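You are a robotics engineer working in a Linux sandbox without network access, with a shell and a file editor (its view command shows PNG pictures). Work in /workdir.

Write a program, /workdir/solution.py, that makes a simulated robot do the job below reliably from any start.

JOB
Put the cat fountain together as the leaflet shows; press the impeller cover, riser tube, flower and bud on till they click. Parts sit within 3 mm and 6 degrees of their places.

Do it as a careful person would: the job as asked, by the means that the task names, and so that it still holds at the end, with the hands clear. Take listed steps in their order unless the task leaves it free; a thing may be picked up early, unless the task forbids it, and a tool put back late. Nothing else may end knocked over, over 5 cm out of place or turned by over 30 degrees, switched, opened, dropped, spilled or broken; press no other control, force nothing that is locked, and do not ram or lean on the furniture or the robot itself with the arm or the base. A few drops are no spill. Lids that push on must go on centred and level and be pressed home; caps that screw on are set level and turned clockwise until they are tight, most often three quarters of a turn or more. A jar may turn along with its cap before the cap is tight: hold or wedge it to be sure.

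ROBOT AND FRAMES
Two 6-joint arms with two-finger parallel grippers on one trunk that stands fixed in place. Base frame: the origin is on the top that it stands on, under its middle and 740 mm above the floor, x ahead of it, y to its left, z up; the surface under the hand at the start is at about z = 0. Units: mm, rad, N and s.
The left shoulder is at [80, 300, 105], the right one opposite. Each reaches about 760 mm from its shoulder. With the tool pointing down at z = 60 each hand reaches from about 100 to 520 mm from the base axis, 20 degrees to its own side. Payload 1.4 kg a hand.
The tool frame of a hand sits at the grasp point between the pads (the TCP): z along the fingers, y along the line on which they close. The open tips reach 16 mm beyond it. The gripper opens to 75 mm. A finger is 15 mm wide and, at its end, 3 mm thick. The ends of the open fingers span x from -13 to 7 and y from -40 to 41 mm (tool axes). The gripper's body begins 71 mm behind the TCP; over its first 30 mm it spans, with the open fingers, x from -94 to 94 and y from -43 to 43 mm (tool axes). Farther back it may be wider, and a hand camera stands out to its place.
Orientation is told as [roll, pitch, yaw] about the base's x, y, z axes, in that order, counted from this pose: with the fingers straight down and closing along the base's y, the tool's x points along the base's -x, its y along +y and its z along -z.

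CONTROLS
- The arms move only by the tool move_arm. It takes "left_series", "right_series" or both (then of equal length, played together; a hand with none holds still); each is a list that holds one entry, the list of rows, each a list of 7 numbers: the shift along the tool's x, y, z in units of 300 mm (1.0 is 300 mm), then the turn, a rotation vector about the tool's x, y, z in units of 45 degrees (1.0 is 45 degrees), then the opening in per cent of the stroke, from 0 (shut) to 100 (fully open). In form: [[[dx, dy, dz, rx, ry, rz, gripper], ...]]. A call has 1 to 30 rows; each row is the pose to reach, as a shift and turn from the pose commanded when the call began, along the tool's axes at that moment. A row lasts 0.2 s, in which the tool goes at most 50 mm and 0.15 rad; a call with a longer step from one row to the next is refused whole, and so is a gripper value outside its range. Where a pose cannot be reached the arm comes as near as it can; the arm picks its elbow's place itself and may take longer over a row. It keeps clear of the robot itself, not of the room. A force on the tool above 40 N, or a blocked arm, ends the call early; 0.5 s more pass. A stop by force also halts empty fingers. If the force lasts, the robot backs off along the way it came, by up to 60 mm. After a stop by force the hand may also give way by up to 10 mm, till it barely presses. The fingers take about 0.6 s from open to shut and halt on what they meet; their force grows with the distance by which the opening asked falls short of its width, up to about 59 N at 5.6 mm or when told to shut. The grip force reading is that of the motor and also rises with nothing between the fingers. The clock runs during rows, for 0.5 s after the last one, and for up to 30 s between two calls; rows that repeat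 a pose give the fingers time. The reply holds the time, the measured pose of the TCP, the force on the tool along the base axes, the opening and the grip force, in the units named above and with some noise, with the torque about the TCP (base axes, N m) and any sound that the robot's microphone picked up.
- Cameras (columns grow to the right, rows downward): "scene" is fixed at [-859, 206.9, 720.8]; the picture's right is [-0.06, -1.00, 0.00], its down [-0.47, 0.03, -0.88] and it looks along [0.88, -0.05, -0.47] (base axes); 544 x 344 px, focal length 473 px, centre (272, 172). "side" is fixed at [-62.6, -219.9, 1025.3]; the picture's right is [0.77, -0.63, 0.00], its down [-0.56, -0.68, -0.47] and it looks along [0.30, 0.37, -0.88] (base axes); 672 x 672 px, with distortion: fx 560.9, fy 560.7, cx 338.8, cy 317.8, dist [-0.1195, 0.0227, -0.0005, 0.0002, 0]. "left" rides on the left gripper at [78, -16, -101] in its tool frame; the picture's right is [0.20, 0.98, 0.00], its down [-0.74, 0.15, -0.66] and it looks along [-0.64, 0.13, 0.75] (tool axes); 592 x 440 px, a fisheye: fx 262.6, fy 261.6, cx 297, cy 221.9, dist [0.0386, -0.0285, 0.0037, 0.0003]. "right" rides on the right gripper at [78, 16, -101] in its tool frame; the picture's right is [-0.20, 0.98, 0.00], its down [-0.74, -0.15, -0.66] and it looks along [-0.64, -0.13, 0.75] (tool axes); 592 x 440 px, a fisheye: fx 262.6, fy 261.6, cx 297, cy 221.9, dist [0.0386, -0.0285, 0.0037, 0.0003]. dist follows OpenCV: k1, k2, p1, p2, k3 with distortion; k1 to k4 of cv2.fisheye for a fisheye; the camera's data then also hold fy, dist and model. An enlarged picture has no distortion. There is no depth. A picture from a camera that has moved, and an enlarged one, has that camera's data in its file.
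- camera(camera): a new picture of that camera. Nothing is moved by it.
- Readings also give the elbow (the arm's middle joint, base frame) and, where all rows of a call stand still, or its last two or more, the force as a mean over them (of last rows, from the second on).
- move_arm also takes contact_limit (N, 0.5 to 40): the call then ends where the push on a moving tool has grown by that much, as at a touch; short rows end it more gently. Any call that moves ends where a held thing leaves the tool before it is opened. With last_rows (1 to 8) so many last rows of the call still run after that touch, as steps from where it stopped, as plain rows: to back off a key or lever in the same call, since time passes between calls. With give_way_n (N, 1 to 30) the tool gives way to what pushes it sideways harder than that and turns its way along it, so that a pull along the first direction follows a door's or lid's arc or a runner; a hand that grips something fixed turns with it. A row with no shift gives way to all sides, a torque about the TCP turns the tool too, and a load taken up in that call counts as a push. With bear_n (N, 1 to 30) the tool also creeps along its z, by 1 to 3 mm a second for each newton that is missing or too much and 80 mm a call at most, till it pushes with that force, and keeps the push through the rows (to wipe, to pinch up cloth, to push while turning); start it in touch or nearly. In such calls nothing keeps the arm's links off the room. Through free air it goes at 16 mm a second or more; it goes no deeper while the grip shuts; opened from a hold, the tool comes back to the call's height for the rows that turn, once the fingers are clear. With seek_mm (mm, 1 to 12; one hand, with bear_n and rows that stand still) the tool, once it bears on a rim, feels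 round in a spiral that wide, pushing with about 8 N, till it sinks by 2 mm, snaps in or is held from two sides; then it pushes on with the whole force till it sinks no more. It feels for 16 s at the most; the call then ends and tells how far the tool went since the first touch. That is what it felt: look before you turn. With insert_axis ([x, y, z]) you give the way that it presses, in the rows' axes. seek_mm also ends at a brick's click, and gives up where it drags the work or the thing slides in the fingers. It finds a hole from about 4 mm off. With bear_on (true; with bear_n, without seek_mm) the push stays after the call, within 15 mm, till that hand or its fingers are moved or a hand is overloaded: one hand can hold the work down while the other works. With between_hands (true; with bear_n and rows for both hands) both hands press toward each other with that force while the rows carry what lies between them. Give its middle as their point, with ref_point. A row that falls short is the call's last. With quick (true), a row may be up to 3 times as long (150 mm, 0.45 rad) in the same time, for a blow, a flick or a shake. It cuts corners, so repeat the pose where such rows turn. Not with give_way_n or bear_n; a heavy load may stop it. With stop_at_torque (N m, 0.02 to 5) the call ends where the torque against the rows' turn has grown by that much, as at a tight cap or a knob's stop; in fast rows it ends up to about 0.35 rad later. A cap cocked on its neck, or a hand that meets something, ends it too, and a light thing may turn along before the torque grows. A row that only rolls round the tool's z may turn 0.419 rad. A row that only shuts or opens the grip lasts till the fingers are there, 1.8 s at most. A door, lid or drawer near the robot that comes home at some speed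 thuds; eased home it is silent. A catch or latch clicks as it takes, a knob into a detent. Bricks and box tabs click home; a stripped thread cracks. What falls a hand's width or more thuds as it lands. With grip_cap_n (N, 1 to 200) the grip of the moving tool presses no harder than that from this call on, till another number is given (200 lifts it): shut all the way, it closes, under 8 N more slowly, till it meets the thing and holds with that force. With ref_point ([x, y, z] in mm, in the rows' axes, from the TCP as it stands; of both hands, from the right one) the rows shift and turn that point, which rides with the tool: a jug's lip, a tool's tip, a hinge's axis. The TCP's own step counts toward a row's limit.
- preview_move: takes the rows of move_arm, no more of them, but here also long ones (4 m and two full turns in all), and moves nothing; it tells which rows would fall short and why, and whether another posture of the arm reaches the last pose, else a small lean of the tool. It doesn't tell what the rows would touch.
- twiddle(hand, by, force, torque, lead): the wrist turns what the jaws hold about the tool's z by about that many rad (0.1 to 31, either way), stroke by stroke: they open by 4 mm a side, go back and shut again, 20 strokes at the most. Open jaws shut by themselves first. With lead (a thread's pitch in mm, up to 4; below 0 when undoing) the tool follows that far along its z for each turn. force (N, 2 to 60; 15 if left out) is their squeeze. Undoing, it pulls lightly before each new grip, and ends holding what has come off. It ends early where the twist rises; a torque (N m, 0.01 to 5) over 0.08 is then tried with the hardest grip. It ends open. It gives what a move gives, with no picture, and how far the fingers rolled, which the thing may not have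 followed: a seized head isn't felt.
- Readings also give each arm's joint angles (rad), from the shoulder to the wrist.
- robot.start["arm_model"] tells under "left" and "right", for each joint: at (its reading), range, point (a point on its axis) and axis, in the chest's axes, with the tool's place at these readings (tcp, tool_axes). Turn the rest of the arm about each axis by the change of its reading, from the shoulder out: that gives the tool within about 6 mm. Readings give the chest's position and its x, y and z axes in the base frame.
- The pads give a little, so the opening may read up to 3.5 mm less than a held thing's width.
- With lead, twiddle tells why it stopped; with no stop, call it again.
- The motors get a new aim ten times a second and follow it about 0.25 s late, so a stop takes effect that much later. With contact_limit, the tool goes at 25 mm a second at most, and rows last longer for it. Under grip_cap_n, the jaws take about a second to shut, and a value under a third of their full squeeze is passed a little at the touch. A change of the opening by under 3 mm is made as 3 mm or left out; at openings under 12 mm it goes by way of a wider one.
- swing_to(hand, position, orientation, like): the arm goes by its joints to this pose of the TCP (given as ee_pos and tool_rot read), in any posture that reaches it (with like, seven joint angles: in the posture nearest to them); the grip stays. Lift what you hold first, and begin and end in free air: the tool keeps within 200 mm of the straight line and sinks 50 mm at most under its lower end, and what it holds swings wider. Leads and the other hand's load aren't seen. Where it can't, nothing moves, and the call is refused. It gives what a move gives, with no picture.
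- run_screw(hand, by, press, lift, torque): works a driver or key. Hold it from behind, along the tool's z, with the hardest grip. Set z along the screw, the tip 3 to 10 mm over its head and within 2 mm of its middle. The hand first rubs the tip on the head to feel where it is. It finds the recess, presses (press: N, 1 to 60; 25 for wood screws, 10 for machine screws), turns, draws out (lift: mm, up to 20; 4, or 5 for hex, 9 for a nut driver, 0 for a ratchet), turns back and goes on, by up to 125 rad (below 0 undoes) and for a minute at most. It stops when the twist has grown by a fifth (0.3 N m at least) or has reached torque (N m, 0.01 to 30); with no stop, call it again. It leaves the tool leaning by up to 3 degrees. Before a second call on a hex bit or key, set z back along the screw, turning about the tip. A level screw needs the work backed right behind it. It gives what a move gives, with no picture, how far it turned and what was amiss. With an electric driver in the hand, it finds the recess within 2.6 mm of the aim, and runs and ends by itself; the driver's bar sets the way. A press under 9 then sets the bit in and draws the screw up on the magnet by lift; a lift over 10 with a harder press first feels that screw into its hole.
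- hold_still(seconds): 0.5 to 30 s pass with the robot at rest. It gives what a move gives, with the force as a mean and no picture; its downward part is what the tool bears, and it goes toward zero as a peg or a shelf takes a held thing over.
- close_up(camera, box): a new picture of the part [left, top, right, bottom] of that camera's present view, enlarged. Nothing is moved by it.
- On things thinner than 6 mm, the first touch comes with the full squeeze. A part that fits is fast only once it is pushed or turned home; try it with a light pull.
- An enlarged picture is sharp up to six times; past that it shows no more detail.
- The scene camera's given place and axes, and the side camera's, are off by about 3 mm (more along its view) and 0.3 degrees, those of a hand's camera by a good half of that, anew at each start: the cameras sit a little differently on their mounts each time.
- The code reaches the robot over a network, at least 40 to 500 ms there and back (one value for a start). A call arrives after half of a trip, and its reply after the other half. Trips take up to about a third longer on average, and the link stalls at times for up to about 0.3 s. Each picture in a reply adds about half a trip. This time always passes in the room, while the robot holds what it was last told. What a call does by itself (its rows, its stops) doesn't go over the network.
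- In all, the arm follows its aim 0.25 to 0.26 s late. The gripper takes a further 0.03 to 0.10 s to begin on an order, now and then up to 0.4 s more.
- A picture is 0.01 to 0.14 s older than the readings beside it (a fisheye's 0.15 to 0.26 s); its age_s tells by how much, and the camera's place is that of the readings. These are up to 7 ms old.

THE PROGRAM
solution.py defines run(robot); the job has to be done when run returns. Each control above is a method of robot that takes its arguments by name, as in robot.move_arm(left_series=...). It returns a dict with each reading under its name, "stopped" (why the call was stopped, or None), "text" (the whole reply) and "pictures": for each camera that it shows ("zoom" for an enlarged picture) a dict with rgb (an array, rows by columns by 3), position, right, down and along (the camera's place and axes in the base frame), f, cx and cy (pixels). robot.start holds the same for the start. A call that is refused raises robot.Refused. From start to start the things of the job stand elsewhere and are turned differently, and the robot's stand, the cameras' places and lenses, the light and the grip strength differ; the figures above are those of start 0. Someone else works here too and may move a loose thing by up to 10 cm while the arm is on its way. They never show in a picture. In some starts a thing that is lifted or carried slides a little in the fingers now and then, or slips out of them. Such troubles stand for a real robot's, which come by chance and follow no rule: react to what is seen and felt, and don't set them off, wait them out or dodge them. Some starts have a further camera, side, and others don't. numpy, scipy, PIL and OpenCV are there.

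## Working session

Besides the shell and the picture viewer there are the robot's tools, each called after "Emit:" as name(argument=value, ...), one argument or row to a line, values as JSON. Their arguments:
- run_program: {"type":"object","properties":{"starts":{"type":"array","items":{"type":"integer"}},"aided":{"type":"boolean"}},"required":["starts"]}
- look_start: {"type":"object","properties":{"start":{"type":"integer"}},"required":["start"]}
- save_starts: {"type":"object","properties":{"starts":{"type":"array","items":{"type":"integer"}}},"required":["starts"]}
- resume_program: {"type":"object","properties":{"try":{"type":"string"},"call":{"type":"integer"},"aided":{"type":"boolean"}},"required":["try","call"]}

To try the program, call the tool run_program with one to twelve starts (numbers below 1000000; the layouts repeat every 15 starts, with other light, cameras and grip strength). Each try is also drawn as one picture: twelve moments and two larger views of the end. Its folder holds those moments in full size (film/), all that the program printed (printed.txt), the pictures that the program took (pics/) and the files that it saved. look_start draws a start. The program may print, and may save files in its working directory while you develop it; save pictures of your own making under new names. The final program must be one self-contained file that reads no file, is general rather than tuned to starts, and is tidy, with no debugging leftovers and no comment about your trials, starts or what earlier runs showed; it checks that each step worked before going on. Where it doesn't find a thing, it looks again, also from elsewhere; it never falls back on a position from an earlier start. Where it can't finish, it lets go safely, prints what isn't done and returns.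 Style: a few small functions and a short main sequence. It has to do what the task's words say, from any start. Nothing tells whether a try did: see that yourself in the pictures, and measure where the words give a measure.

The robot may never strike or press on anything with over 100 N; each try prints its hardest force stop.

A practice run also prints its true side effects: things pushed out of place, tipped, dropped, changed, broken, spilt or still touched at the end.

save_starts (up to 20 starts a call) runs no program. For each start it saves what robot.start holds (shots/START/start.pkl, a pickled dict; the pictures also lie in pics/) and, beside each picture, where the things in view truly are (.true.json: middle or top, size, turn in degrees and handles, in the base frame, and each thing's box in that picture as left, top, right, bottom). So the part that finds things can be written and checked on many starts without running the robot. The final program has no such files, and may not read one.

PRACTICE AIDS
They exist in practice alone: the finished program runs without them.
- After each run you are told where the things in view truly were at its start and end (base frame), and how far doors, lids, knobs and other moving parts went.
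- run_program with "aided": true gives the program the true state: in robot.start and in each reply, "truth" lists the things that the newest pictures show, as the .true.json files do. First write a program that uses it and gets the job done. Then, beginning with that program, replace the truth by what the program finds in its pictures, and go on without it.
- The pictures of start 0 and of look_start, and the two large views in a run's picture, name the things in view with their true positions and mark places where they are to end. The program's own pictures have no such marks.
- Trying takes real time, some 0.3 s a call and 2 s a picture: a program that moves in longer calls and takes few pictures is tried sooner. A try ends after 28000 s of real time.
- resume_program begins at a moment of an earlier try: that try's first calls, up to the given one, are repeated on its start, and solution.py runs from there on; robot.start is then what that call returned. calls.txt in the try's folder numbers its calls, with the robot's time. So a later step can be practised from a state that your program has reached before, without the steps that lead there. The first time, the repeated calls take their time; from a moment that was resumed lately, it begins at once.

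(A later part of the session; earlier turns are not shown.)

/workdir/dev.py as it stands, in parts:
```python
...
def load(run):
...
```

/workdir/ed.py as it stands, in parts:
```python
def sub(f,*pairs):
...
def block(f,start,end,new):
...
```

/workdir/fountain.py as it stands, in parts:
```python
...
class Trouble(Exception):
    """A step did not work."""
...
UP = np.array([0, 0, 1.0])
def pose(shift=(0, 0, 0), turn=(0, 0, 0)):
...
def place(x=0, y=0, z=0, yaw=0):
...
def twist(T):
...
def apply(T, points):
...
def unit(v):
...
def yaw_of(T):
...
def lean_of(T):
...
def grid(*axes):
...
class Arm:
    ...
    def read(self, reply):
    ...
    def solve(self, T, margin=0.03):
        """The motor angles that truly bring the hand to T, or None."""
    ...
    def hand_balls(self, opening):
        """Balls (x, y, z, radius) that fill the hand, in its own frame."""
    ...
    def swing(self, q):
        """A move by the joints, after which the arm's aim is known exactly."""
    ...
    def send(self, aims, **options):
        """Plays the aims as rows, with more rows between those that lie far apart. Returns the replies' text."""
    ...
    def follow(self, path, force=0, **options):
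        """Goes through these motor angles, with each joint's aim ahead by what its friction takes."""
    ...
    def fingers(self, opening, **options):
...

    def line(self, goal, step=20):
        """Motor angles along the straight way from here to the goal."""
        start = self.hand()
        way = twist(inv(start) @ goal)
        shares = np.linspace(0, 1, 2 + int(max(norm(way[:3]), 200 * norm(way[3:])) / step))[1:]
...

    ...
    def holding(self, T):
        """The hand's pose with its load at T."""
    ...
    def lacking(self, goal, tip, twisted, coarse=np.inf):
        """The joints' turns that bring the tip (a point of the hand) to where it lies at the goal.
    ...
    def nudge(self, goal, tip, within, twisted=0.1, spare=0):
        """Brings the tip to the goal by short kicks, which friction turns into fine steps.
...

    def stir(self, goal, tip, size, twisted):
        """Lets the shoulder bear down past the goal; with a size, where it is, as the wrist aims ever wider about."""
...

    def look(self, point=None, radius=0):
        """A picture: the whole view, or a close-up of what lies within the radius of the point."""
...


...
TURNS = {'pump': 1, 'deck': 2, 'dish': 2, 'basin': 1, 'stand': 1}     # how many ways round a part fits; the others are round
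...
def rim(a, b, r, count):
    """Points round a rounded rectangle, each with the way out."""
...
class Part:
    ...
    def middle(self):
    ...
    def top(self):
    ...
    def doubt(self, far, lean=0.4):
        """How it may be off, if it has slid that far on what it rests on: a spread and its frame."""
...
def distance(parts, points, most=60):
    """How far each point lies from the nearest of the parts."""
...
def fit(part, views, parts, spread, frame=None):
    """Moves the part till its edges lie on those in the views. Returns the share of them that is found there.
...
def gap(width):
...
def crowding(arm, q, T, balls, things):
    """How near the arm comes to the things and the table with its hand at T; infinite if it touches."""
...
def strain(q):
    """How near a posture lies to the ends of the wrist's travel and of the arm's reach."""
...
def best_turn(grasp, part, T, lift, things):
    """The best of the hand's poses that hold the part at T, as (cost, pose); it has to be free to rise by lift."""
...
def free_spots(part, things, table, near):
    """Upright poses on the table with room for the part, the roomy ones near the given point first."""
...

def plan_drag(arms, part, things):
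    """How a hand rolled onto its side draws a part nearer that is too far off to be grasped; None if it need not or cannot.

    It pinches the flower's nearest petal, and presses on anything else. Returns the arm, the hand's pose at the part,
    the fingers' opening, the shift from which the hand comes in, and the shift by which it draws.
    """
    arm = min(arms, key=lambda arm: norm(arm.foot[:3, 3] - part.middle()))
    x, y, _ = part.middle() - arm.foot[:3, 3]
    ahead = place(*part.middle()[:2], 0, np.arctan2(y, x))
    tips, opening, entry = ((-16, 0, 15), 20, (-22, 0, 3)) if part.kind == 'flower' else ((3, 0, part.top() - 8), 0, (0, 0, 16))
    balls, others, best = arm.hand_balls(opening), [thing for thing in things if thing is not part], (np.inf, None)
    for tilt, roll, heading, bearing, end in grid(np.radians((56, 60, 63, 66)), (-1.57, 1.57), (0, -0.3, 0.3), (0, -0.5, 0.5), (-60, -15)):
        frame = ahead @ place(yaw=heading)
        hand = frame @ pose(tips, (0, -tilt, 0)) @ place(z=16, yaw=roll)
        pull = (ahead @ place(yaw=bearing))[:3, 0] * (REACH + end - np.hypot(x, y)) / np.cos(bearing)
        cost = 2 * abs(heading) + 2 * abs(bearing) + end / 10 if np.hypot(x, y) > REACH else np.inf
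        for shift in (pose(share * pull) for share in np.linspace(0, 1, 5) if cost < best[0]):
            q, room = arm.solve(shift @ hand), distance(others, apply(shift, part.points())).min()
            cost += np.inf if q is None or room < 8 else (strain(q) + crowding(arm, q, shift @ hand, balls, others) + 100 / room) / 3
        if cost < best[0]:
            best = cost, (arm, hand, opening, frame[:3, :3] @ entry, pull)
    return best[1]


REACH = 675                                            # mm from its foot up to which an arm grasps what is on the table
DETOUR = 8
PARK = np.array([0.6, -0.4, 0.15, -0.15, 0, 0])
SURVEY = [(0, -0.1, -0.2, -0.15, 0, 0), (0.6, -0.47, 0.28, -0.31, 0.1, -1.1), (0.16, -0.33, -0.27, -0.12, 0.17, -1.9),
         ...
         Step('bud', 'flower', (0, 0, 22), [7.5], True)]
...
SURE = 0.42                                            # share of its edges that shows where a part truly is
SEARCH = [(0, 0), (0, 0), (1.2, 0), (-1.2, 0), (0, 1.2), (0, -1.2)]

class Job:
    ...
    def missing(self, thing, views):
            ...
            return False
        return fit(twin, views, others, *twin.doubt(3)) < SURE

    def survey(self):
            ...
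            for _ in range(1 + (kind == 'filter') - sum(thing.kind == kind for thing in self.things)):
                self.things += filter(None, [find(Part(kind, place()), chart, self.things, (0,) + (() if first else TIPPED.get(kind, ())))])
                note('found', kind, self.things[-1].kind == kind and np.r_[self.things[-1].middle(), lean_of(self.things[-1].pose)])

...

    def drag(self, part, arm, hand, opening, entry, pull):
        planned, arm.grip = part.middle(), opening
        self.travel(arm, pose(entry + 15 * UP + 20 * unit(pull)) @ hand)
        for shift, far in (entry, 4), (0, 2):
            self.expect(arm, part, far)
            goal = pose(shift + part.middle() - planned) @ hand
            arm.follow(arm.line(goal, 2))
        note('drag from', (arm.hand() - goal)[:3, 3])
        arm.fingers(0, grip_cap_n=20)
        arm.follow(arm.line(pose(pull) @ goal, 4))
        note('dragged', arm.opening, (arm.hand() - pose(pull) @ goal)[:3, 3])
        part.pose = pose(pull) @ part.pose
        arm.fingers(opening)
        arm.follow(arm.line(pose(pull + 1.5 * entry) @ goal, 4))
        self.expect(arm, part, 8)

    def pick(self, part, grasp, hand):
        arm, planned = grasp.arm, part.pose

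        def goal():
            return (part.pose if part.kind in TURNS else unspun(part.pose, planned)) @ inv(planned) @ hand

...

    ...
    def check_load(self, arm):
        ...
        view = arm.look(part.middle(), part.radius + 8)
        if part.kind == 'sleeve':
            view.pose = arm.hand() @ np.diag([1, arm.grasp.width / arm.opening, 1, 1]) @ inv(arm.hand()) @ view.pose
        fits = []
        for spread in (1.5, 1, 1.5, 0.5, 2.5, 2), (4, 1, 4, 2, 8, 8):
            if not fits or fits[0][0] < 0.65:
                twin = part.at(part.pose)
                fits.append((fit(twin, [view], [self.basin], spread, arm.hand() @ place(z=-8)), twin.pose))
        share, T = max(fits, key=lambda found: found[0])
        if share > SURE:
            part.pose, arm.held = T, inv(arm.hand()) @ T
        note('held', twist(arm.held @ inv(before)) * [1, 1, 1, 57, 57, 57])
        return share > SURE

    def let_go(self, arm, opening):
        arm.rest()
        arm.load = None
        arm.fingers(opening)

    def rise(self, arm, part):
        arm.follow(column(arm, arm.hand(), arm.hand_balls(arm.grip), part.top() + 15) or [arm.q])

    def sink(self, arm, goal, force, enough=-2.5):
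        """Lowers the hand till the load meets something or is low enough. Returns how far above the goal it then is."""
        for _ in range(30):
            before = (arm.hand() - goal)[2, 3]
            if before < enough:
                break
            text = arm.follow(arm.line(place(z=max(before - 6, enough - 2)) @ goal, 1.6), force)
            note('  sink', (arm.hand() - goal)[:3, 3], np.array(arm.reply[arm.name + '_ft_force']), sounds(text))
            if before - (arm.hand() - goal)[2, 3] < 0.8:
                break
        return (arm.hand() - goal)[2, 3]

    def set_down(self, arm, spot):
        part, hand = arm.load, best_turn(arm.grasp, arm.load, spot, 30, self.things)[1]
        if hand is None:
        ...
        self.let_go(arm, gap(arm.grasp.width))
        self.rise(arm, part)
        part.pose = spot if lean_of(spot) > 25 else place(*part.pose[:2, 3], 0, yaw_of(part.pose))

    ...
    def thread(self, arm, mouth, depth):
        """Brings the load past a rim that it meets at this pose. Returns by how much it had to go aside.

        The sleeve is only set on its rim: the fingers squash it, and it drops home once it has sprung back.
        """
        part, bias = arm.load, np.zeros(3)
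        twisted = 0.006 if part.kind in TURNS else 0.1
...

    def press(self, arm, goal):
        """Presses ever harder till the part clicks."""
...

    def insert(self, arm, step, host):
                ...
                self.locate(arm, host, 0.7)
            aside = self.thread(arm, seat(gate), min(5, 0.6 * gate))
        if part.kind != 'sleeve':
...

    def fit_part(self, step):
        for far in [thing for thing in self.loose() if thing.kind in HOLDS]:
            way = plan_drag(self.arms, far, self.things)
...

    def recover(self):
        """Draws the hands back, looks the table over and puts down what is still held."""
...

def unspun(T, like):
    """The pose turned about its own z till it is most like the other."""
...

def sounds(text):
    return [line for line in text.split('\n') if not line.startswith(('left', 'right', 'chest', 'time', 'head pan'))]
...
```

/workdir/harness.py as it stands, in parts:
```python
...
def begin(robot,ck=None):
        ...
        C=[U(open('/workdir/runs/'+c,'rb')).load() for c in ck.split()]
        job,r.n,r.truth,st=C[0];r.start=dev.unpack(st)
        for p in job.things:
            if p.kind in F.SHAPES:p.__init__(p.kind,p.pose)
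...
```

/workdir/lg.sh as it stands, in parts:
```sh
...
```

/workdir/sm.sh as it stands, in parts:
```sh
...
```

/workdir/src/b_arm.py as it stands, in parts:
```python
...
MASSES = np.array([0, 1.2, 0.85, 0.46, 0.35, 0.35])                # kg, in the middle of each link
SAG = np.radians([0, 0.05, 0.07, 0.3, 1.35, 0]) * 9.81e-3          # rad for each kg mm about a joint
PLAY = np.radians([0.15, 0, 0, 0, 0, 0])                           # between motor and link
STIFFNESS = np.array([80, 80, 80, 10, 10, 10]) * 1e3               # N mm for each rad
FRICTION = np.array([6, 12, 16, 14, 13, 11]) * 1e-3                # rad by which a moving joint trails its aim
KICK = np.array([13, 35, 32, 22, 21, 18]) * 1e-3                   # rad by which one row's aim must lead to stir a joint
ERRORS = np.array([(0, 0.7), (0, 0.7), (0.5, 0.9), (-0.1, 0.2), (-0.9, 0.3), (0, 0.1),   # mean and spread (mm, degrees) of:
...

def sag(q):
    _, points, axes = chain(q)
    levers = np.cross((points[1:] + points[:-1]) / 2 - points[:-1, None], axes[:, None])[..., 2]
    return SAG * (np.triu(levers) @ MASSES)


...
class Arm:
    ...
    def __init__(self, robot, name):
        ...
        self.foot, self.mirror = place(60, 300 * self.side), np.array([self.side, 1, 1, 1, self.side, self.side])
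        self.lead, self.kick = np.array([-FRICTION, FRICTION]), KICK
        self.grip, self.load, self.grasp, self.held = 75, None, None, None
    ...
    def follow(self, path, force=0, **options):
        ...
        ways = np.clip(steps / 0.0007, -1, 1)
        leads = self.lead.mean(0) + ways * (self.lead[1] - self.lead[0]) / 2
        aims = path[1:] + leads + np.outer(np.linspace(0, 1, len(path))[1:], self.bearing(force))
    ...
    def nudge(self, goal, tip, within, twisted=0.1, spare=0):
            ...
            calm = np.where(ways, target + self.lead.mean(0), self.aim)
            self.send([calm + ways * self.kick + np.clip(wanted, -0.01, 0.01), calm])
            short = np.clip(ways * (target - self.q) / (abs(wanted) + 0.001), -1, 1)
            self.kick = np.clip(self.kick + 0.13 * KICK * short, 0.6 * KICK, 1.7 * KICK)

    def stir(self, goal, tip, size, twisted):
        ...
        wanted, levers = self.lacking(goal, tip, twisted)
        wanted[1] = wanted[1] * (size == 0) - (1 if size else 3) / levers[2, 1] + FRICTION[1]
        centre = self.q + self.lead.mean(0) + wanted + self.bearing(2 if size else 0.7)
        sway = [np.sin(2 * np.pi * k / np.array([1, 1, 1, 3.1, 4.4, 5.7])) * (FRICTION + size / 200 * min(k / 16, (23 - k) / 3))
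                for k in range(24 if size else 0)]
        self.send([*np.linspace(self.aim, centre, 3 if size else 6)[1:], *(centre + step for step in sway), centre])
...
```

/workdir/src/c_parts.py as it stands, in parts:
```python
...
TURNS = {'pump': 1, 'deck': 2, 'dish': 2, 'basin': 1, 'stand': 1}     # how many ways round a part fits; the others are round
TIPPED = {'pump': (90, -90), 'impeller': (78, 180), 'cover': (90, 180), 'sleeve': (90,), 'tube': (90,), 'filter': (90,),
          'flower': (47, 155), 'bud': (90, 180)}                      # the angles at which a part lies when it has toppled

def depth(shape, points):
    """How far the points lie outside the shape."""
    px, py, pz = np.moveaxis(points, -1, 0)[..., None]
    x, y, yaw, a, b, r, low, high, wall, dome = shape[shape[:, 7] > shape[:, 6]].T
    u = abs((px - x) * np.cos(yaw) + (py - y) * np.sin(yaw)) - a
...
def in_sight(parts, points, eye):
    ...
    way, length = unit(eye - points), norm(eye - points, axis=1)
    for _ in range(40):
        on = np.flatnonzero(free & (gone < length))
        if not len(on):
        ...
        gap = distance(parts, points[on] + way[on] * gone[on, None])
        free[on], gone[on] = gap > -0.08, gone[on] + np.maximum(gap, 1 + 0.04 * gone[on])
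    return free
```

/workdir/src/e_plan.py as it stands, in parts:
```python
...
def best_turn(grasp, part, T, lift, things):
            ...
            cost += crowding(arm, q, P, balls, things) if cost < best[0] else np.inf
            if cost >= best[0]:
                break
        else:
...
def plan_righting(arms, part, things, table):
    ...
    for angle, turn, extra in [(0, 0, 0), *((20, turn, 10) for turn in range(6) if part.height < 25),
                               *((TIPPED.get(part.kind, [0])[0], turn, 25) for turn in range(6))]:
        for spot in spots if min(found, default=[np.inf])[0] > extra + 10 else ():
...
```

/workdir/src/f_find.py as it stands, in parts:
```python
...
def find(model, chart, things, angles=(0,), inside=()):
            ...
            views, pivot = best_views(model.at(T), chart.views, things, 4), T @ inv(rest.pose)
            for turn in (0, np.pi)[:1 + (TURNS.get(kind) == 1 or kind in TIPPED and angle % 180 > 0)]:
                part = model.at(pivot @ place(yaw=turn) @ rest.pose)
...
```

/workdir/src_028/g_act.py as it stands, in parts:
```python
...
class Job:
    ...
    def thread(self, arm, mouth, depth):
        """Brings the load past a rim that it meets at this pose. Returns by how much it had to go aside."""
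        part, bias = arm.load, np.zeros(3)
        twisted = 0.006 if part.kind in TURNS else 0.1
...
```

```bash
cd /workdir && cat ed.py && cat > e1.py <<'E'
from ed import *
sub('src/b_arm.py',
"SAG = np.radians([0, 0.05, 0.07, 0.3, 1.35, 0]) * 9.81e-3          # rad for each kg mm about a joint",
"SAG = np.radians([0, 0.05, 0.07, 0.3, 1.35, 0]) * 1e-3             # rad for each N mm about a joint",
"FRICTION = np.array([6, 12, 16, 14, 13, 11]) * 1e-3                # rad by which a moving joint trails its aim\nKICK = np.array([13, 35, 32, 22, 21, 18]) * 1e-3                   # rad by which one row's aim must lead to stir a joint",
"FRICTION = np.array([6, 6, 6, 8, 11, 10]) * 1e-3                   # rad by which a moving joint trails its aim without load\nKICK = np.array([7, 19, 17, 8, 9, 8]) * 1e-3                       # rad more by which one row's aim must lead to stir a joint",
"""def sag(q):
    _, points, axes = chain(q)
    levers = np.cross((points[1:] + points[:-1]) / 2 - points[:-1, None], axes[:, None])[..., 2]
    return SAG * (np.triu(levers) @ MASSES)
""",
'''def weight(q):
    """The torque of the arm's own weight about each joint."""
    _, points, axes = chain(q)
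    levers = np.cross((points[1:] + points[:-1]) / 2 - points[:-1, None], axes[:, None])[..., 2]
    return 9.81 * np.triu(levers) @ MASSES


def sag(q):
    return SAG * weight(q)


def friction(q):
    return FRICTION + 0.18 * abs(weight(q)) / STIFFNESS
''',
"np.array([-FRICTION, FRICTION]), KICK","np.zeros((2, 6)), KICK",
"leads = self.lead.mean(0) + ways * (self.lead[1] - self.lead[0]) / 2","leads = self.lead.mean(0) + ways * ([friction(q) for q in path[1:]] + (self.lead[1] - self.lead[0]) / 2)",
"calm + ways * self.kick + np.clip","calm + ways * (friction(self.q) + self.kick) + np.clip",
"self.kick + 0.13 * KICK * short, 0.6 * KICK, 1.7 * KICK)","self.kick + 0.28 * KICK * short, 0.1 * KICK, 2.6 * KICK)",
"levers[2, 1] + FRICTION[1]","levers[2, 1] + friction(self.q)[1]",
"        sway = [np.sin(2 * np.pi * k / np.array([1, 1, 1, 3.1, 4.4, 5.7])) * (FRICTION + size / 200 * min(k / 16, (23 - k) / 3))\n                for k in range(24 if size else 0)]",
"        sway = [np.sin(2 * np.pi * k / np.array([1, 1, 1, 3.1, 4.4, 5.7]))\n                * (friction(self.q) + 0.001 + size / 200 * min(k / 16, (23 - k) / 3)) for k in range(24 if size else 0)]")
sub('src/c_parts.py',"for _ in range(40):\n        on =","for _ in range(70):\n        on =","np.maximum(gap, 1 + 0.04 * gone[on])","np.maximum(gap, np.minimum(1 + 0.04 * gone[on], 2.8))")
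block('src/c_parts.py',"TIPPED = {","\n\n\ndef depth","TIPPED = {'impeller': 78, 'cover': 90, 'sleeve': 90, 'tube': 90, 'filter': 90, 'flower': 47, 'bud': 90}   # degrees, when toppled")
sub('src/f_find.py',"best[0]:\n                    best = score * share ** 2, part","best[0] * (1.2 if angle else 1):\n                    best = score * share ** 2, part",
"kind in TIPPED and angle % 180 > 0","kind in TIPPED and angle > 0")
sub('src/e_plan.py',"TIPPED.get(part.kind, [0])[0]","TIPPED.get(part.kind, 0)")
E
python e1.py; grep -n "block\|def " ed.py; sed -n '/^TURNS/,/^def depth/p' src/c_parts.py
```

```text
def sub(f,*pairs):
    s=open(f).read()
    for a,b in zip(pairs[::2],pairs[1::2]):
        assert a in s,a;s=s.replace(a,b)
    open(f,'w').write(s)
def block(f,start,end,new):
    s=open(f).read();i=s.index(start);j=s.index(end,i+1) if end else len(s);open(f,'w').write(s[:i]+new+s[j:])
1:def sub(f,*pairs):
6:def block(f,start,end,new):
TURNS = {'pump': 1, 'deck': 2, 'dish': 2, 'basin': 1, 'stand': 1}     # how many ways round a part fits; the others are round
TIPPED = {'impeller': 78, 'cover': 90, 'sleeve': 90, 'tube': 90, 'filter': 90, 'flower': 47, 'bud': 90}   # degrees, when toppled


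def depth(shape, points):
```

```bash
cd /workdir && cat > e1.py <<'E'
from ed import *
sub('src/f_find.py',"""                if (share > SURE or kind == 'leaflet') and score * share ** 2 > best[0] * (1.2 if angle else 1):
                    best = score * share ** 2, part""","""                worth = score * share ** 2 * (0.8 if angle else 1)
                if (share > SURE or kind == 'leaflet') and worth > best[0]:
                    best = worth, part""")
block('src/b_arm.py',"    def stir(","    def look(",'''    def stir(self, goal, tip, size, twisted=0.1, force=2):
        """Lets the shoulder bear down past the goal; with a size, where it is, as the wrist aims ever wider about."""
        wanted, levers = self.lacking(goal, tip, twisted)
        wanted[1] = wanted[1] * (size == 0) - (1 if size else 3) / levers[2, 1] + friction(self.q)[1]
        centre = self.q + self.lead.mean(0) + wanted + self.bearing(force if size else force / 3)
        sway = [np.sin(2 * np.pi * k / np.array([1, 1, 1, 3.1, 4.4, 5.7]))
                * (friction(self.q) + 0.001 + size / 200 * min(k / 16, (23 - k) / 3)) for k in range(24 if size else 0)]
        self.send([*np.linspace(self.aim, centre, 3 if size else 6)[1:], *(centre + step for step in sway), centre])

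''')
block('src/e_plan.py',"def plan_drag(","REACH = 675",'''def plan_drag(arms, part, things):
    """How a hand rolled onto its side draws a part nearer that is too far off to be grasped; None if it need not or cannot.

    It slides a finger along the table under the flower's nearest petal and pinches it; on anything else it presses the far rim.
    Returns the arm, the hand's pose at the part, the fingers' opening, the shift from which it comes in and that by which it draws.
    """
    arm = min(arms, key=lambda arm: norm(arm.foot[:3, 3] - part.middle()))
    x, y, _ = part.middle() - arm.foot[:3, 3]
    ahead = place(*part.middle()[:2], part.points()[:, 2].min(), np.arctan2(y, x))
    opening, entry = (28, (-22, 0, 2)) if part.kind == 'flower' else (0, (0, 0, 14))
    balls, others, best = arm.hand_balls(opening), [thing for thing in things if thing is not part], (np.inf, None)
    for tilt, roll, heading, bearing, end in grid(np.radians((56, 60, 63, 66)), (-1.57, 1.57), (0, -0.3, 0.3), (0, -0.5, 0.5), (-60, -15)):
        frame = ahead @ place(yaw=heading)
        crown = apply(inv(frame), part.points()[part.points()[:, 2] > part.top() - 2.2])
        tips = (-16, 0, 17 * np.sin(tilt)) if opening else (crown[:, 0].max() - 2, crown[:, 1].mean(), crown[:, 2].max() + 2.6)
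        hand = frame @ pose(tips, (0, -tilt, 0)) @ place(z=16, yaw=roll)
        pull = (ahead @ place(yaw=bearing))[:3, 0] * (REACH + end - np.hypot(x, y)) / np.cos(bearing)
        cost = 2 * abs(heading) + 2 * abs(bearing) + end / 10 - opening * tilt / 2 if np.hypot(x, y) > REACH else np.inf
        for shift in (pose(share * pull + (4 - ahead[2, 3]) * UP) for share in np.linspace(0, 1, 5) if cost < best[0]):
            q, room = arm.solve(shift @ hand), distance(others, apply(shift, part.points())).min()
            cost += np.inf if q is None or room < 8 else (strain(q) + crowding(arm, q, shift @ hand, balls, others) + 100 / room) / 3
        if cost < best[0]:
            best = cost, (arm, hand, opening, frame[:3, :3] @ entry, pull)
    return best[1]


''')
block('src/g_act.py',"    def drag(","    def pick(",'''    def drag(self, part, arm, hand, opening, entry, pull):
        planned, arm.grip = part.middle(), opening
        self.travel(arm, pose(entry + 15 * UP + 20 * unit(pull)) @ hand)
        for shift, far in (entry, 4), (0.6 * entry, 2):
            self.expect(arm, part, far)
            goal = pose(part.middle() - planned) @ hand
            arm.follow(arm.line(pose(shift) @ goal, 2))
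            arm.nudge(pose(shift) @ goal, -16 * UP, 1)
            note('entry', (arm.hand() - pose(shift) @ goal)[:3, 3])
        arm.follow(arm.line(place(z=-3) @ goal, 1.5))
        note('drag from', (arm.hand() - goal)[:3, 3])
        arm.fingers(0, grip_cap_n=20)
        note('pinched', arm.opening)
        arm.follow(arm.line(place(z=8 if opening else -12) @ goal, 4) + arm.line(pose(pull + (8 if opening else -12) * UP) @ goal, 4, place(z=8 if opening else -12) @ goal))
        note('dragged', arm.opening, (arm.hand() - pose(pull) @ goal)[:3, 3])
        part.pose = pose(pull) @ part.pose
        arm.fingers(opening)
        arm.follow(arm.line(pose(pull) @ goal, 2) + arm.line(pose(pull + 1.8 * entry) @ goal, 3, pose(pull) @ goal))
        self.expect(arm, part, 8)

''')
sub('src/b_arm.py','''    def line(self, goal, step=20):
        """Motor angles along the straight way from here to the goal."""
        start = self.hand()
''','''    def line(self, goal, step=20, start=None):
        """Motor angles along the straight way from here, or from the start, to the goal."""
        start = self.hand() if start is None else start
''')
sub('src/g_act.py',"(0,) + (() if first else TIPPED.get(kind, ())))","sorted({0, 0 if first else TIPPED.get(kind, 0)}))",
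'''        """Brings the load past a rim that it meets at this pose. Returns by how much it had to go aside.

        The sleeve is only set on its rim: the fingers squash it, and it drops home once it has sprung back.
        """
''','''        """Brings the load past a rim that it meets at this pose. Returns by how much it had to go aside."""
''',
'''            if part.kind == 'sleeve':
                arm.nudge(goal, tip, 0.25, spare=0.7)
                note('  over', (part.pose - mouth)[:3, 3], lean_of(part.pose))
                return aside @ place(z=21)
''','',
'''    def press(self, arm, goal):''','''    def slip_on(self, arm, mouth):
        """The sleeve fits only once it has sprung back, so the fingers let it go by degrees and shake it down between them."""
        goal, tip = arm.holding(mouth), arm.held[:3, 3]
        arm.nudge(goal, tip, 0.25, spare=1)
        note('  over', (arm.load.pose - mouth)[:3, 3], lean_of(arm.load.pose))
        for opening, sizes in (46, (0, 3)), (49.5, (6,)):
            self.let_go(arm, opening)
            for size in sizes:
                with contextlib.suppress(Trouble):
                    arm.stir(goal, tip, size, force=0)

    def press(self, arm, goal):''',
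"        return fit(twin, views, others, *twin.doubt(3)) < SURE","        return fit(twin, views, others, *twin.doubt(3)) < 0.8 * SURE")
block('src/g_act.py',"            aside = self.thread(arm","    def fit_part(",'''            if part.kind == 'sleeve':
                self.slip_on(arm, seat(gate))
                part.pose = seat(0)
            else:
                aside = self.thread(arm, seat(gate), min(5, 0.6 * gate))
        if arm.load:
            self.sink(arm, arm.holding(aside @ seat(0)), 2)
        if step.clicks:
            self.press(arm, arm.holding(aside @ seat(0)))
        self.let_go(arm, gap(arm.grasp.width))
        released = arm.hand()
        if not self.sits(arm, part, seat(0)) and not step.clicks:
            self.take_back(arm, part, released)
            raise Trouble('the %s did not sit in its place' % part.kind)
        self.seated.append(part)

    def sits(self, arm, part, seat):
        """Whether the part shows at its seat, before or after the hand has risen from it."""
        found = self.locate(arm, part, 2, 1.5)
        self.rise(arm, max(part.top(), self.basin.top()))
        found = found or self.locate(arm, part, 2, 1.5)
        off = inv(seat) @ part.pose
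        note('off', twist(off) * [1, 1, 1, 57, 57, 57])
        return found and norm(off[:3, 3]) < 4 and lean_of(off) < 4 and (part.kind not in TURNS or abs(yaw_of(off)) < 0.07)

    def take_back(self, arm, part, hand):
        """Grips the part again where it was let go; a sleeve that has tipped lies wider and lower."""
        if part.kind == 'sleeve':
            arm.grip, hand = 75, place(z=-5) @ hand
        arm.follow(arm.line(hand, 5))
        arm.nudge(hand, -8 * UP, 0.8)
        part.pose = arm.hand() @ arm.held
        self.take(part, arm.grasp)

''')
sub('src/g_act.py',"def rise(self, arm, part):","def rise(self, arm, level):","part.top() + 15) or","level + 15) or","self.rise(arm, part)","self.rise(arm, part.top())")
block('src/g_act.py',"    def recover(","def unspun",'''    def retreat(self):
        """Draws the hands back."""
        for arm in self.arms:
            if not arm.load and not arm.grip:
                arm.fingers(min(arm.opening + 18, 75))
            self.park(arm)
            arm.swing(arm.q)

    def unload(self):
        """Puts down what is still held."""
        for arm in self.arms:
            for spot in free_spots(arm.load, self.things, self.table, np.array([300, 100 * arm.side, 0])) if arm.load else ():
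                if best_turn(arm.grasp, arm.load, spot, 30, self.things)[0] < 15:
                    return self.set_down(arm, spot)


''')
sub('src/g_act.py',"def sounds(",'''def attempt(robot, *actions):
    """Whether the actions all went through."""
    try:
        for action in actions:
            action()
    except (Trouble, robot.Refused) as trouble:
        print('TROUBLE', trouble)
        return False
    return True


def run(robot):
    job = Job(robot)
    afresh = job.retreat, job.survey, job.unload, job.fit_next
    while len(job.seated) < len(STEPS):
        if not (job.seated and attempt(robot, job.fit_next) or any(attempt(robot, *afresh) for _ in range(TRIES))):
            print('Not in place:', ', '.join(step.kind for step in STEPS[len(job.seated):]))
            break
    any(attempt(robot, job.unload, job.retreat) for _ in range(TRIES))


def sounds(''',"    def fit_part(self, step):\n",'    def fit_next(self):\n        """Does the next step of the leaflet."""\n        step = STEPS[len(self.seated)]\n',"SEARCH = [","TRIES = 8\nSEARCH = [")
sub('harness.py',"job,r.n,r.truth,st=C[0];","job,r.n,r.truth,st=min(C,key=lambda c:sum(np.linalg.norm(np.subtract(a.reply[a.name+'_ee_pos'],robot.start[a.name+'_ee_pos'])) for a in c[0].arms));",
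"        for p in job.things:","        for a in job.arms:\n            if (a.lead[1]-a.lead[0]).mean()>.015:a.lead,a.kick=np.zeros((2,6)),F.KICK\n        for p in job.things:")
E
python e1.py && ./build.sh && cat > sol_dev.py <<'E'
import sys
sys.path.insert(0,'/workdir')
from fountain import *
import harness as H, traceback
def run(robot):
    robot,job=H.begin(robot,open('/workdir/ck.txt').read().strip())
    job=job or Job(robot);most,tries=map(int,open('/workdir/upto.txt').read().split())
    def nxt():H.save(job);job.fit_next()
    def back():
        if job.table is not None:H.save(job)
        job.retreat()
    afresh=back,job.survey,job.unload,nxt
    while len(job.seated)<most:
        if not (job.table is not None and attempt(robot,nxt) or any(attempt(robot,*afresh) for _ in range(tries))):break
    else:
        if most==11:attempt(robot,job.unload,job.retreat)
    print('END',len(job.seated))
E
cp sol_dev.py solution.py; echo 4 2 > upto.txt; OMP_NUM_THREADS=1 python tp.py 0 8 10 14 | cut -c1-200 | head -30
```

```text
0 DRAG flower 59 120 pu:L40>L6 im:L6 co:L18 sl:L40>L0 tu:L18 de:L6 fi:R18 fi:R6>L0 di:L6 fl:L40>L12 bu:R0>L12 31s
8 DRAG sleeve 66 141 pu:L40>L12 im:L32 co:L12 sl:L40>L12 tu:L12 de:L12 fi:L32 fi:R0>L6 di:L12 fl:L40>L12 bu:L32 24s
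10 DRAG flower 63 159 pu:L32 im:R24 co:L24 sl:L46>L0 tu:L12 de:L12 fi:L6 fi:L12 di:L12 fl:L40>L12 bu:L20 18s
14 DRAG flower 56 96 pu:L32>L6 im:L24 co:L12 sl:L50>L0 tu:L18 de:L12 fi:L6 fi:R10>L12 di:L12 fl:L40>L12 bu:L12 25s
```

```bash
cd /workdir && echo 11 2 > upto.txt
```

```text
(no output)
```

Emit:
run_program(
  starts=[45,53,55,57,61,63,67],
  aided=true,
)

```text
start 45: the program ran to its end; ended at 880 s after 490 calls; force stops 0; side effects: none; picture: runs/030_start45/film.png
truly, at the start (base frame, mm): fountain basin middle [325.0, 162.0, 48.0], turned 81.0 degrees; fountain pump middle [599.0, 182.0, 22.0], turned -67.0 degrees; pump impeller middle [403.0, 12.0, 14.0], turned 173.0 degrees; sponge sleeve middle [678.0, 407.0, 12.0], turned -2.0 degrees; filter deck middle [503.0, 331.0, 11.0], turned -130.0 degrees; carbon filter middle [205.0, -207.0, 8.0], turned 1.0 degrees; carbon filter middle [-3.0, -149.0, 8.0], turned 156.0 degrees; drinking dish middle [141.0, -64.0, 13.0], turned -135.0 degrees; impeller cover middle [496.0, 84.0, 11.0], turned -98.0 degrees; riser tube middle [273.0, -149.0, 53.0], turned -123.0 degrees; flower spout middle [763.0, 460.0, 15.0], turned -174.0 degrees; flower bud middle [217.0, -287.0, 9.0], turned -126.0 degrees; drying stand middle [290.0, -122.0, 12.0], turned -123.0 degrees; leaflet middle [652.0, -2.0, 133.0], turned -143.0 degrees
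truly, at the end (base frame, mm): fountain basin middle [261.0, 233.0, 48.0], turned 80.0 degrees; fountain pump middle [257.0, 213.0, 30.0], turned 79.0 degrees; pump impeller middle [254.0, 198.0, 41.0], turned -144.0 degrees; sponge sleeve middle [254.0, 199.0, 50.0], turned 51.0 degrees; filter deck middle [261.0, 234.0, 77.0], turned -100.0 degrees; carbon filter middle [205.0, -207.0, 8.0], turned 1.0 degrees; carbon filter middle [-3.0, -149.0, 8.0], turned 156.0 degrees; drinking dish middle [141.0, -64.0, 13.0], turned -135.0 degrees; riser tube middle [261.0, 234.0, 85.0], turned -90.0 degrees; flower spout middle [642.0, 488.0, 15.0], turned -171.0 degrees; flower bud middle [217.0, -287.0, 9.0], turned -126.0 degrees; drying stand middle [291.0, -123.0, 12.0], turned -122.0 degrees

start 53: the program ran to its end; ended at 310 s after 148 calls; force stops 0; side effects: none; picture: runs/030_start53/film.png
truly, at the start (base frame, mm): fountain basin middle [385.0, 182.0, 48.0], turned -139.0 degrees; fountain pump middle [612.0, 215.0, 22.0], turned -29.0 degrees; pump impeller middle [597.0, 145.0, 14.0], turned -48.0 degrees; sponge sleeve middle [757.0, 545.0, 12.0], turned -78.0 degrees; filter deck middle [475.0, 426.0, 11.0], turned -13.0 degrees; carbon filter middle [190.0, -246.0, 8.0], turned 149.0 degrees; carbon filter middle [19.0, -167.0, 8.0], turned -153.0 degrees; drinking dish middle [167.0, 64.0, 13.0], turned -140.0 degrees; impeller cover middle [488.0, 71.0, 11.0], turned 22.0 degrees; riser tube middle [280.0, -81.0, 53.0], turned -132.0 degrees; flower bud middle [538.0, 22.0, 9.0], turned 156.0 degrees; drying stand middle [302.0, -58.0, 12.0], turned -132.0 degrees; leaflet middle [745.0, 29.0, 133.0], turned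 -136.0 degrees
truly, at the end (base frame, mm):

start 55: the program ran to its end; ended at 2265 s after 1101 calls; force stops 0; side effects: none; picture: runs/030_start55/film.png
truly, at the start (base frame, mm): fountain basin middle [394.0, 152.0, 48.0], turned 36.0 degrees; fountain pump middle [587.0, 516.0, 22.0], turned 19.0 degrees; pump impeller middle [476.0, -51.0, 14.0], turned -90.0 degrees; sponge sleeve middle [719.0, 282.0, 12.0], turned 148.0 degrees; filter deck middle [454.0, 403.0, 11.0], turned -64.0 degrees; carbon filter middle [137.0, -77.0, 8.0], turned 152.0 degrees; carbon filter middle [199.0, -146.0, 8.0], turned -84.0 degrees; drinking dish middle [216.0, 29.0, 13.0], turned -49.0 degrees; impeller cover middle [596.0, 272.0, 11.0], turned 107.0 degrees; riser tube middle [314.0, -87.0, 53.0], turned -136.0 degrees; flower spout middle [818.0, 459.0, 15.0], turned 116.0 degrees; flower bud middle [48.0, -75.0, 9.0], turned -84.0 degrees; drying stand middle [337.0, -64.0, 12.0], turned -136.0 degrees; leaflet middle [747.0, 53.0, 133.0], turned -135.0 degrees
truly, at the end (base frame, mm): fountain basin middle [360.0, 108.0, 48.0], turned 20.0 degrees; pump impeller middle [326.0, 96.0, 41.0], turned -46.0 degrees; sponge sleeve middle [326.0, 95.0, 50.0], turned 150.0 degrees; filter deck middle [360.0, 107.0, 77.0], turned -160.0 degrees; carbon filter middle [411.0, 125.0, 78.0], turned -97.0 degrees; carbon filter middle [310.0, 88.0, 78.0], turned -80.0 degrees; drinking dish middle [360.0, 109.0, 103.0], turned 21.0 degrees; impeller cover middle [326.0, 95.0, 49.0], turned 13.0 degrees; riser tube middle [359.0, 108.0, 85.0], turned -114.0 degrees; flower spout middle [359.0, 108.0, 135.0], turned 71.0 degrees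; flower bud middle [359.0, 108.0, 151.0], turned 10.0 degrees; drying stand middle [338.0, -65.0, 12.0], turned -135.0 degrees

start 57: the program ran to its end; ended at 1440 s after 718 calls; force stops 0; side effects: none; picture: runs/030_start57/film.png
truly, at the start (base frame, mm): fountain basin middle [245.0, 77.0, 48.0], turned -82.0 degrees; fountain pump middle [402.0, 139.0, 22.0], turned -170.0 degrees; pump impeller middle [410.0, -300.0, 14.0], turned -119.0 degrees; sponge sleeve middle [500.0, 409.0, 12.0], turned -25.0 degrees; filter deck middle [228.0, 346.0, 11.0], turned -82.0 degrees; carbon filter middle [422.0, -440.0, 8.0], turned 4.0 degrees; carbon filter middle [505.0, -228.0, 8.0], turned 75.0 degrees; drinking dish middle [245.0, -156.0, 13.0], turned -101.0 degrees; impeller cover middle [458.0, 522.0, 11.0], turned 170.0 degrees; riser tube middle [384.0, -177.0, 53.0], turned -109.0 degrees; flower spout middle [432.0, 318.0, 15.0], turned -74.0 degrees; flower bud middle [138.0, -364.0, 9.0], turned -7.0 degrees; drying stand middle [395.0, -147.0, 12.0], turned -109.0 degrees; leaflet middle [600.0, 40.0, 133.0], turned -99.0 degrees
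truly, at the end (base frame, mm): fountain basin middle [224.0, 68.0, 48.0], turned -86.0 degrees; fountain pump middle [222.0, 88.0, 30.0], turned -86.0 degrees; pump impeller middle [220.0, 103.0, 41.0], turned -112.0 degrees; sponge sleeve middle [221.0, 103.0, 50.0], turned -97.0 degrees; filter deck middle [223.0, 67.0, 77.0], turned -86.0 degrees; carbon filter middle [226.0, 13.0, 78.0], turned 128.0 degrees; carbon filter middle [220.0, 122.0, 78.0], turned -131.0 degrees; drinking dish middle [224.0, 67.0, 103.0], turned -85.0 degrees; impeller cover middle [221.0, 103.0, 49.0], turned 127.0 degrees; riser tube middle [223.0, 67.0, 85.0], turned -41.0 degrees; flower spout middle [223.0, 67.0, 135.0], turned -125.0 degrees; flower bud middle [223.0, 67.0, 151.0], turned 23.0 degrees; drying stand middle [395.0, -147.0, 12.0], turned -109.0 degrees

start 61: the program ran to its end; ended at 1070 s after 591 calls; force stops 0; side effects: none; picture: runs/030_start61/film.png
truly, at the start (base frame, mm): fountain basin middle [314.0, 284.0, 48.0], turned 146.0 degrees; fountain pump middle [552.0, 226.0, 22.0], turned 173.0 degrees; pump impeller middle [87.0, -39.0, 14.0], turned -170.0 degrees; sponge sleeve middle [565.0, 337.0, 12.0], turned -45.0 degrees; filter deck middle [582.0, 535.0, 11.0], turned -145.0 degrees; carbon filter middle [323.0, -210.0, 8.0], turned 81.0 degrees; carbon filter middle [169.0, -203.0, 8.0], turned 122.0 degrees; drinking dish middle [194.0, 95.0, 13.0], turned -146.0 degrees; impeller cover middle [672.0, 436.0, 11.0], turned 4.0 degrees; riser tube middle [347.0, 36.0, 53.0], turned -137.0 degrees; flower spout middle [667.0, 331.0, 15.0], turned 114.0 degrees; flower bud middle [46.0, -127.0, 9.0], turned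 -147.0 degrees; drying stand middle [370.0, 58.0, 12.0], turned -137.0 degrees; leaflet middle [616.0, 40.0, 133.0], turned -132.0 degrees
truly, at the end (base frame, mm): fountain basin middle [314.0, 284.0, 48.0], turned 146.0 degrees; fountain pump middle [331.0, 273.0, 30.0], turned 146.0 degrees; pump impeller middle [343.0, 264.0, 41.0], turned -129.0 degrees; sponge sleeve middle [343.0, 265.0, 50.0], turned -65.0 degrees; filter deck middle [313.0, 284.0, 77.0], turned 146.0 degrees; carbon filter middle [269.0, 315.0, 78.0], turned -177.0 degrees; carbon filter middle [357.0, 255.0, 78.0], turned 148.0 degrees; drinking dish middle [313.0, 285.0, 103.0], turned -34.0 degrees; impeller cover middle [343.0, 265.0, 49.0], turned -35.0 degrees; riser tube middle [313.0, 285.0, 85.0], turned -65.0 degrees; flower spout middle [313.0, 285.0, 135.0], turned 96.0 degrees; flower bud middle [313.0, 285.0, 151.0], turned 90.0 degrees; drying stand middle [371.0, 57.0, 12.0], turned -136.0 degrees

start 63: the program ran to its end; ended at 932 s after 546 calls; force stops 0; side effects: none; picture: runs/030_start63/film.png
truly, at the start (base frame, mm): fountain basin middle [231.0, 143.0, 48.0], turned -1.0 degrees; fountain pump middle [429.0, 106.0, 22.0], turned 95.0 degrees; pump impeller middle [422.0, 211.0, 14.0], turned 131.0 degrees; sponge sleeve middle [343.0, 558.0, 12.0], turned -5.0 degrees; filter deck middle [300.0, 386.0, 11.0], turned -86.0 degrees; carbon filter middle [527.0, -46.0, 8.0], turned -74.0 degrees; carbon filter middle [509.0, -184.0, 8.0], turned -79.0 degrees; drinking dish middle [256.0, -113.0, 13.0], turned -100.0 degrees; impeller cover middle [176.0, 279.0, 11.0], turned 29.0 degrees; riser tube middle [411.0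, -107.0, 53.0], turned -96.0 degrees; flower spout middle [173.0, 593.0, 15.0], turned 30.0 degrees; flower bud middle [498.0, -328.0, 9.0], turned -49.0 degrees; leaflet middle [609.0, 269.0, 133.0], turned -92.0 degrees; drying stand middle [414.0, -75.0, 12.0], turned -96.0 degrees
truly, at the end (base frame, mm): fountain basin middle [231.0, 143.0, 48.0], turned -1.0 degrees; fountain pump middle [210.0, 143.0, 30.0], turned -1.0 degrees; pump impeller middle [195.0, 143.0, 41.0], turned 179.0 degrees; sponge sleeve middle [195.0, 144.0, 50.0], turned -76.0 degrees; filter deck middle [230.0, 143.0, 77.0], turned 179.0 degrees; carbon filter middle [175.0, 143.0, 78.0], turned -90.0 degrees; carbon filter middle [283.0, 142.0, 78.0], turned -80.0 degrees; drinking dish middle [231.0, 143.0, 103.0], turned 0.0 degrees; impeller cover middle [195.0, 143.0, 49.0], turned -16.0 degrees; riser tube middle [231.0, 143.0, 85.0], turned -50.0 degrees; flower spout middle [231.0, 143.0, 135.0], turned -85.0 degrees; flower bud middle [231.0, 143.0, 151.0], turned 23.0 degrees; drying stand middle [415.0, -75.0, 12.0], turned -95.0 degrees; leaflet middle [609.0, 269.0, 133.0], turned -92.0 degrees

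start 67: the program ran to its end; ended at 1212 s after 654 calls; force stops 0; side effects: none; picture: runs/030_start67/film.png
truly, at the start (base frame, mm): fountain basin middle [328.0, -218.0, 48.0], turned 26.0 degrees; fountain pump middle [510.0, -12.0, 22.0], turned -155.0 degrees; pump impeller middle [500.0, -221.0, 14.0], turned 151.0 degrees; sponge sleeve middle [319.0, 238.0, 12.0], turned 58.0 degrees; filter deck middle [189.0, 30.0, 11.0], turned 153.0 degrees; carbon filter middle [585.0, -669.0, 8.0], turned -15.0 degrees; carbon filter middle [525.0, -334.0, 8.0], turned 152.0 degrees; drinking dish middle [212.0, -467.0, 13.0], turned 77.0 degrees; impeller cover middle [372.0, 43.0, 11.0], turned -140.0 degrees; riser tube middle [456.0, -486.0, 53.0], turned -52.0 degrees; flower spout middle [588.0, 147.0, 15.0], turned 129.0 degrees; flower bud middle [422.0, -641.0, 9.0], turned -5.0 degrees; drying stand middle [437.0, -460.0, 12.0], turned -52.0 degrees
truly, at the end (base frame, mm): fountain basin middle [328.0, -218.0, 48.0], turned 26.0 degrees; fountain pump middle [309.0, -227.0, 30.0], turned 26.0 degrees; pump impeller middle [295.0, -234.0, 41.0], turned 115.0 degrees; sponge sleeve middle [295.0, -233.0, 50.0], turned 85.0 degrees; filter deck middle [328.0, -219.0, 77.0], turned 26.0 degrees; carbon filter middle [375.0, -195.0, 78.0], turned 40.0 degrees; carbon filter middle [278.0, -242.0, 78.0], turned -107.0 degrees; drinking dish middle [328.0, -218.0, 103.0], turned -154.0 degrees; impeller cover middle [296.0, -234.0, 49.0], turned -110.0 degrees; riser tube middle [328.0, -218.0, 85.0], turned 48.0 degrees; flower spout middle [328.0, -218.0, 135.0], turned 63.0 degrees; flower bud middle [328.0, -218.0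, 151.0], turned 50.0 degrees; drying stand middle [439.0, -462.0, 12.0], turned -52.0 degrees
```

```bash
cd /workdir; ./sm.sh 030
```

```text
45: 48 drag flower L60>;68 pump L40>;89 pump L6;!! basin is not where it was;137 pump L>;159 pump L6;189 impeller L6;221 cover L10;260 sleeve L40>;280 sleeve L;316 tube L18;349 deck L6;!! fingers did not get hold of deck;441 deck L6;!! deck is not where it was;!! deck is not to be seen;END 5;
53: 48 drag sleeve L66>;!! sleeve is not where it was;128 drag sleeve L66>;!! sleeve is not where it was;END 0;
55: 48 drag flower L60>;!! flower is not where it was;99 drag flower L56>;123 pump L32;160 impeller L24;199 cover L10;241 sleeve L46>;265 sleeve L6;302 tube L12;334 deck L6;!! stopped in row 6 (left hand): held thing Lthe tool; commanded pose is now measured one;391 deck L6;450 filter L;480 filter L6;511 dish L12;!! dish does not go into its place;789 dish L12;!! dish does not go into its place;926 dish L12;964 flower L40>;1007 flower L12;1063 bud L10;END 11;
57: 48 pump L18>;72 pump L6;106 impeller R12;144 cover L;194 sleeve L6;228 tube R12;264 deck L6;304 filter R6;338 filter R12;374 dish L12;!! dish does not go into its place;523 dish L6;564 flower L6;618 bud R20;!! flower is not where it was;683 bud L12;END 11;
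61: 48 pump L12;100 impeller L;136 cover L40>;160 cover L12;200 sleeve L18;236 tube L;268 deck L32;320 filter R>;344 filter L;377 filter L18;415 dish L6;455 flower L40>;498 flower L6;551 bud L10;END 11;
63: 48 pump L;!! pump is not where it was;97 pump L6>;118 pump L6;150 impeller L;181 cover L10;222 sleeve L;259 tube R18;302 deck L6;352 filter R18;385 filter R24;418 dish L6;464 flower L12;506 bud R24;END 11;
67: 48 pump R24>;71 pump R6;106 impeller R6;138 cover R6;180 sleeve L6>;201 sleeve R;236 tube R;273 deck R6;317 filter R6;349 filter R46>;373 filter R12;419 dish R6;517 flower L24>;550 flower R12;614 bud R18;END 11;
```

```bash
cd /workdir && ./lg.sh 030_start45 349 412 | grep -v found; echo; ./lg.sh 030_start57 374 470 | grep -v found
```

```text
349 off [1.4 -.6 -.6 .9 .7 .2]
349 == deck left 6.0 False
353 fit deck .85 moved [.4 1.8 1.7 -.3 0 -.1] err [-.6 1.9 2] true [503 331 11] 0
355 fit deck .8 moved [.3 .2 -1.6 -.3 .1 -0] err [-.5 2.3 .4] true [503 331 11] 0
358 at [1.1 .1 .4]
359 gripped 31.1
364 fit deck .79 moved [.5 .4 1.1 .1 -.1 0] err [-1 1.9 2.1] true [339 189 152] 2
364 held [-.2 .5 1.2 .1 .1 0]
365 fit basin .65 moved [.8 -1.8 -.3 -.2 -.7 .1] err [-.7 1.9 -.2] true [261 233 48] 0
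366 fit tube .91 moved [-.6 2.7 .8 -0 0 0] err [-2 1.6 .7] true [261 234 85] 0
369 fit deck .8 moved [-0 .1 .1 -.1 -0 0] err [-1.8 1.6 1.9] true [260 234 142] 0
369 held [-.1 -.1 .1 0 -.1 0]
374 dip 0 0 0 [.1 0 -3.7] 1.22 [-2.8 0 -1.5]
375 sink [.6 -.1 -9.9] [4 -3 2.7]
377 fit deck .76 moved [-0 .1 .2 0 .1 -0] err [-2.1 2 1.7] true [261 234 109] 0
377 held [-.1 -0 .2 -.1 0 -0]
380 dip 0 0 0 [-.3 .4 -.1] .06 [-3.7 .2 2.9]
381 dip 0 0 5 [-.1 .6 -.5] .28 [-3 0 1.3]
382 dip 0 0 9 [-.3 0 -1.4] .57 [-2.6 0 .7]
383 sink [.2 -.3 -3.5] [4.9 -3.2 8.5]
384 sink [.4 -.2 -5.4] [1.7 -2.9 8.4]
385 sink [.7 -.6 21.8] [2.3 -3.5 9.6]
386 sink [.6 -.4 21.5] [4.3 -3.8 14.2]
389 fit deck .37 moved [-1 1.1 -.9 .6 4 -1.2] err [-2.1 1.1 21.8] true [261 234 77] 0
391 fit deck .37 moved [-.2 1.3 -3.8 .1 .8 -1.5] err [-2.3 1.3 18.9] true [261 234 77] 0
391 off [-.3 -1 22 -.3 -0 .6]
395 gripped 16.6
TROUBLE the fingers did not get hold of the deck

374 off [.1 .3 -1.1 .5 .2 -.1]
374 == dish left 12.0 False
381 fit dish .72 moved [1.6 -.9 1 -.2 0 .2] err [1.7 1.2 .5] true [245 -156 13] 0
383 fit dish .7 moved [-.6 1.3 .2 .1 .2 -.2] err [.4 .8 .7] true [245 -156 13] 0
386 at [-.9 .5 -0]
387 gripped 30.5
392 fit dish .73 moved [.8 -.7 -.8 -.3 -0 .2] err [.5 1.9 1.7] true [334 90 148] 1
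392 held [-.6 .8 -.7 .3 -.1 .2]
393 fit basin .89 moved [1.7 2.2 -1 -0 .1 -.1] err [.1 -2.4 -2.7] true [245 77 48] 0
394 fit tube .85 moved [-2.3 -.7 2.3 .1 -.2 -0] err [1.1 1.3 -.6] true [244 76 85] 0
397 fit dish .56 moved [-1.9 .1 .2 -.5 4 6.7] err [-5.4 -2.2 -1.3] true [296 88 160] 16
397 fit dish .72 moved [-2.4 -1.1 .6 -2.5 5.7 7] err [-4.8 -2.3 -.9] true [296 88 160] 16
397 held [-.4 -.4 .2 .7 -6.2 6.9]
423 dip 0 0 0 [41.5 0 15.9] 9.69 [2.5 5.5 1.1]
424 dip 0 0 5 [36.1 -2.1 12.3] 6.72 [4.6 2.8 .2]
425 sink [40.5 -1.6 12.1] [11.6 2 9.3]
426 dip 0 0 9 [35.4 -3.5 10.9] 6.09 [7.3 2.6 2]
427 sink [37 -2 12.1] [11.2 .5 8.2]
428 fit dish .7 moved [1.1 .8 .5 2.3 -2.9 .8] err [-3.9 .6 -.1] true [288 75 151] 7
428 held [.5 .2 .5 -.9 3.6 .9]
441 dip 0 0 0 [-.9 1 .2] .29 [-2 2.2 1.3]
442 dip 0 0 5 [-1.1 .8 .3] .34 [-2.3 4.9 1.1]
443 dip 0 0 9 [-1.2 .7 .4] .37 [-2 4.3 0]
444 fit dish .7 moved [-.1 0 0 .2 0 -0] err [.9 2 -.6] true [243 76 139] 0
444 held [.1 0 0 -.2 0 -0]
452 dip 1.2 0 0 [.5 .2 .4] .42 [-3.5 6 .5]
453 dip 1.2 0 5 [.2 .2 .4] .16 [1.2 .6 3.3]
454 dip 1.2 0 9 [-.1 -.2 .4] .23 [-1.5 2.6 .8]
455 fit dish .66 moved [.8 .7 1.2 .3 -.6 -.1] err [-.8 1.9 .5] true [245 76 139] 0
455 held [-.5 -.3 1.3 -0 .6 -.1]
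461 dip -1.2 0 0 [-1.9 .6 1.5] .36 [-3.8 5.3 .5]
462 dip -1.2 0 5 [-2.3 .7 1.7] .41 [-1.7 2.5 1.7]
463 dip -1.2 0 9 [-2.6 .5 1.5] .54 [-2.4 3 .8]
464 fit dish .67 moved [-.1 -0 -.1 -0 -0 -0] err [-.4 2 .4] true [243 76 139] 1
464 held [.1 -0 -.1 0 -0 -0]
```

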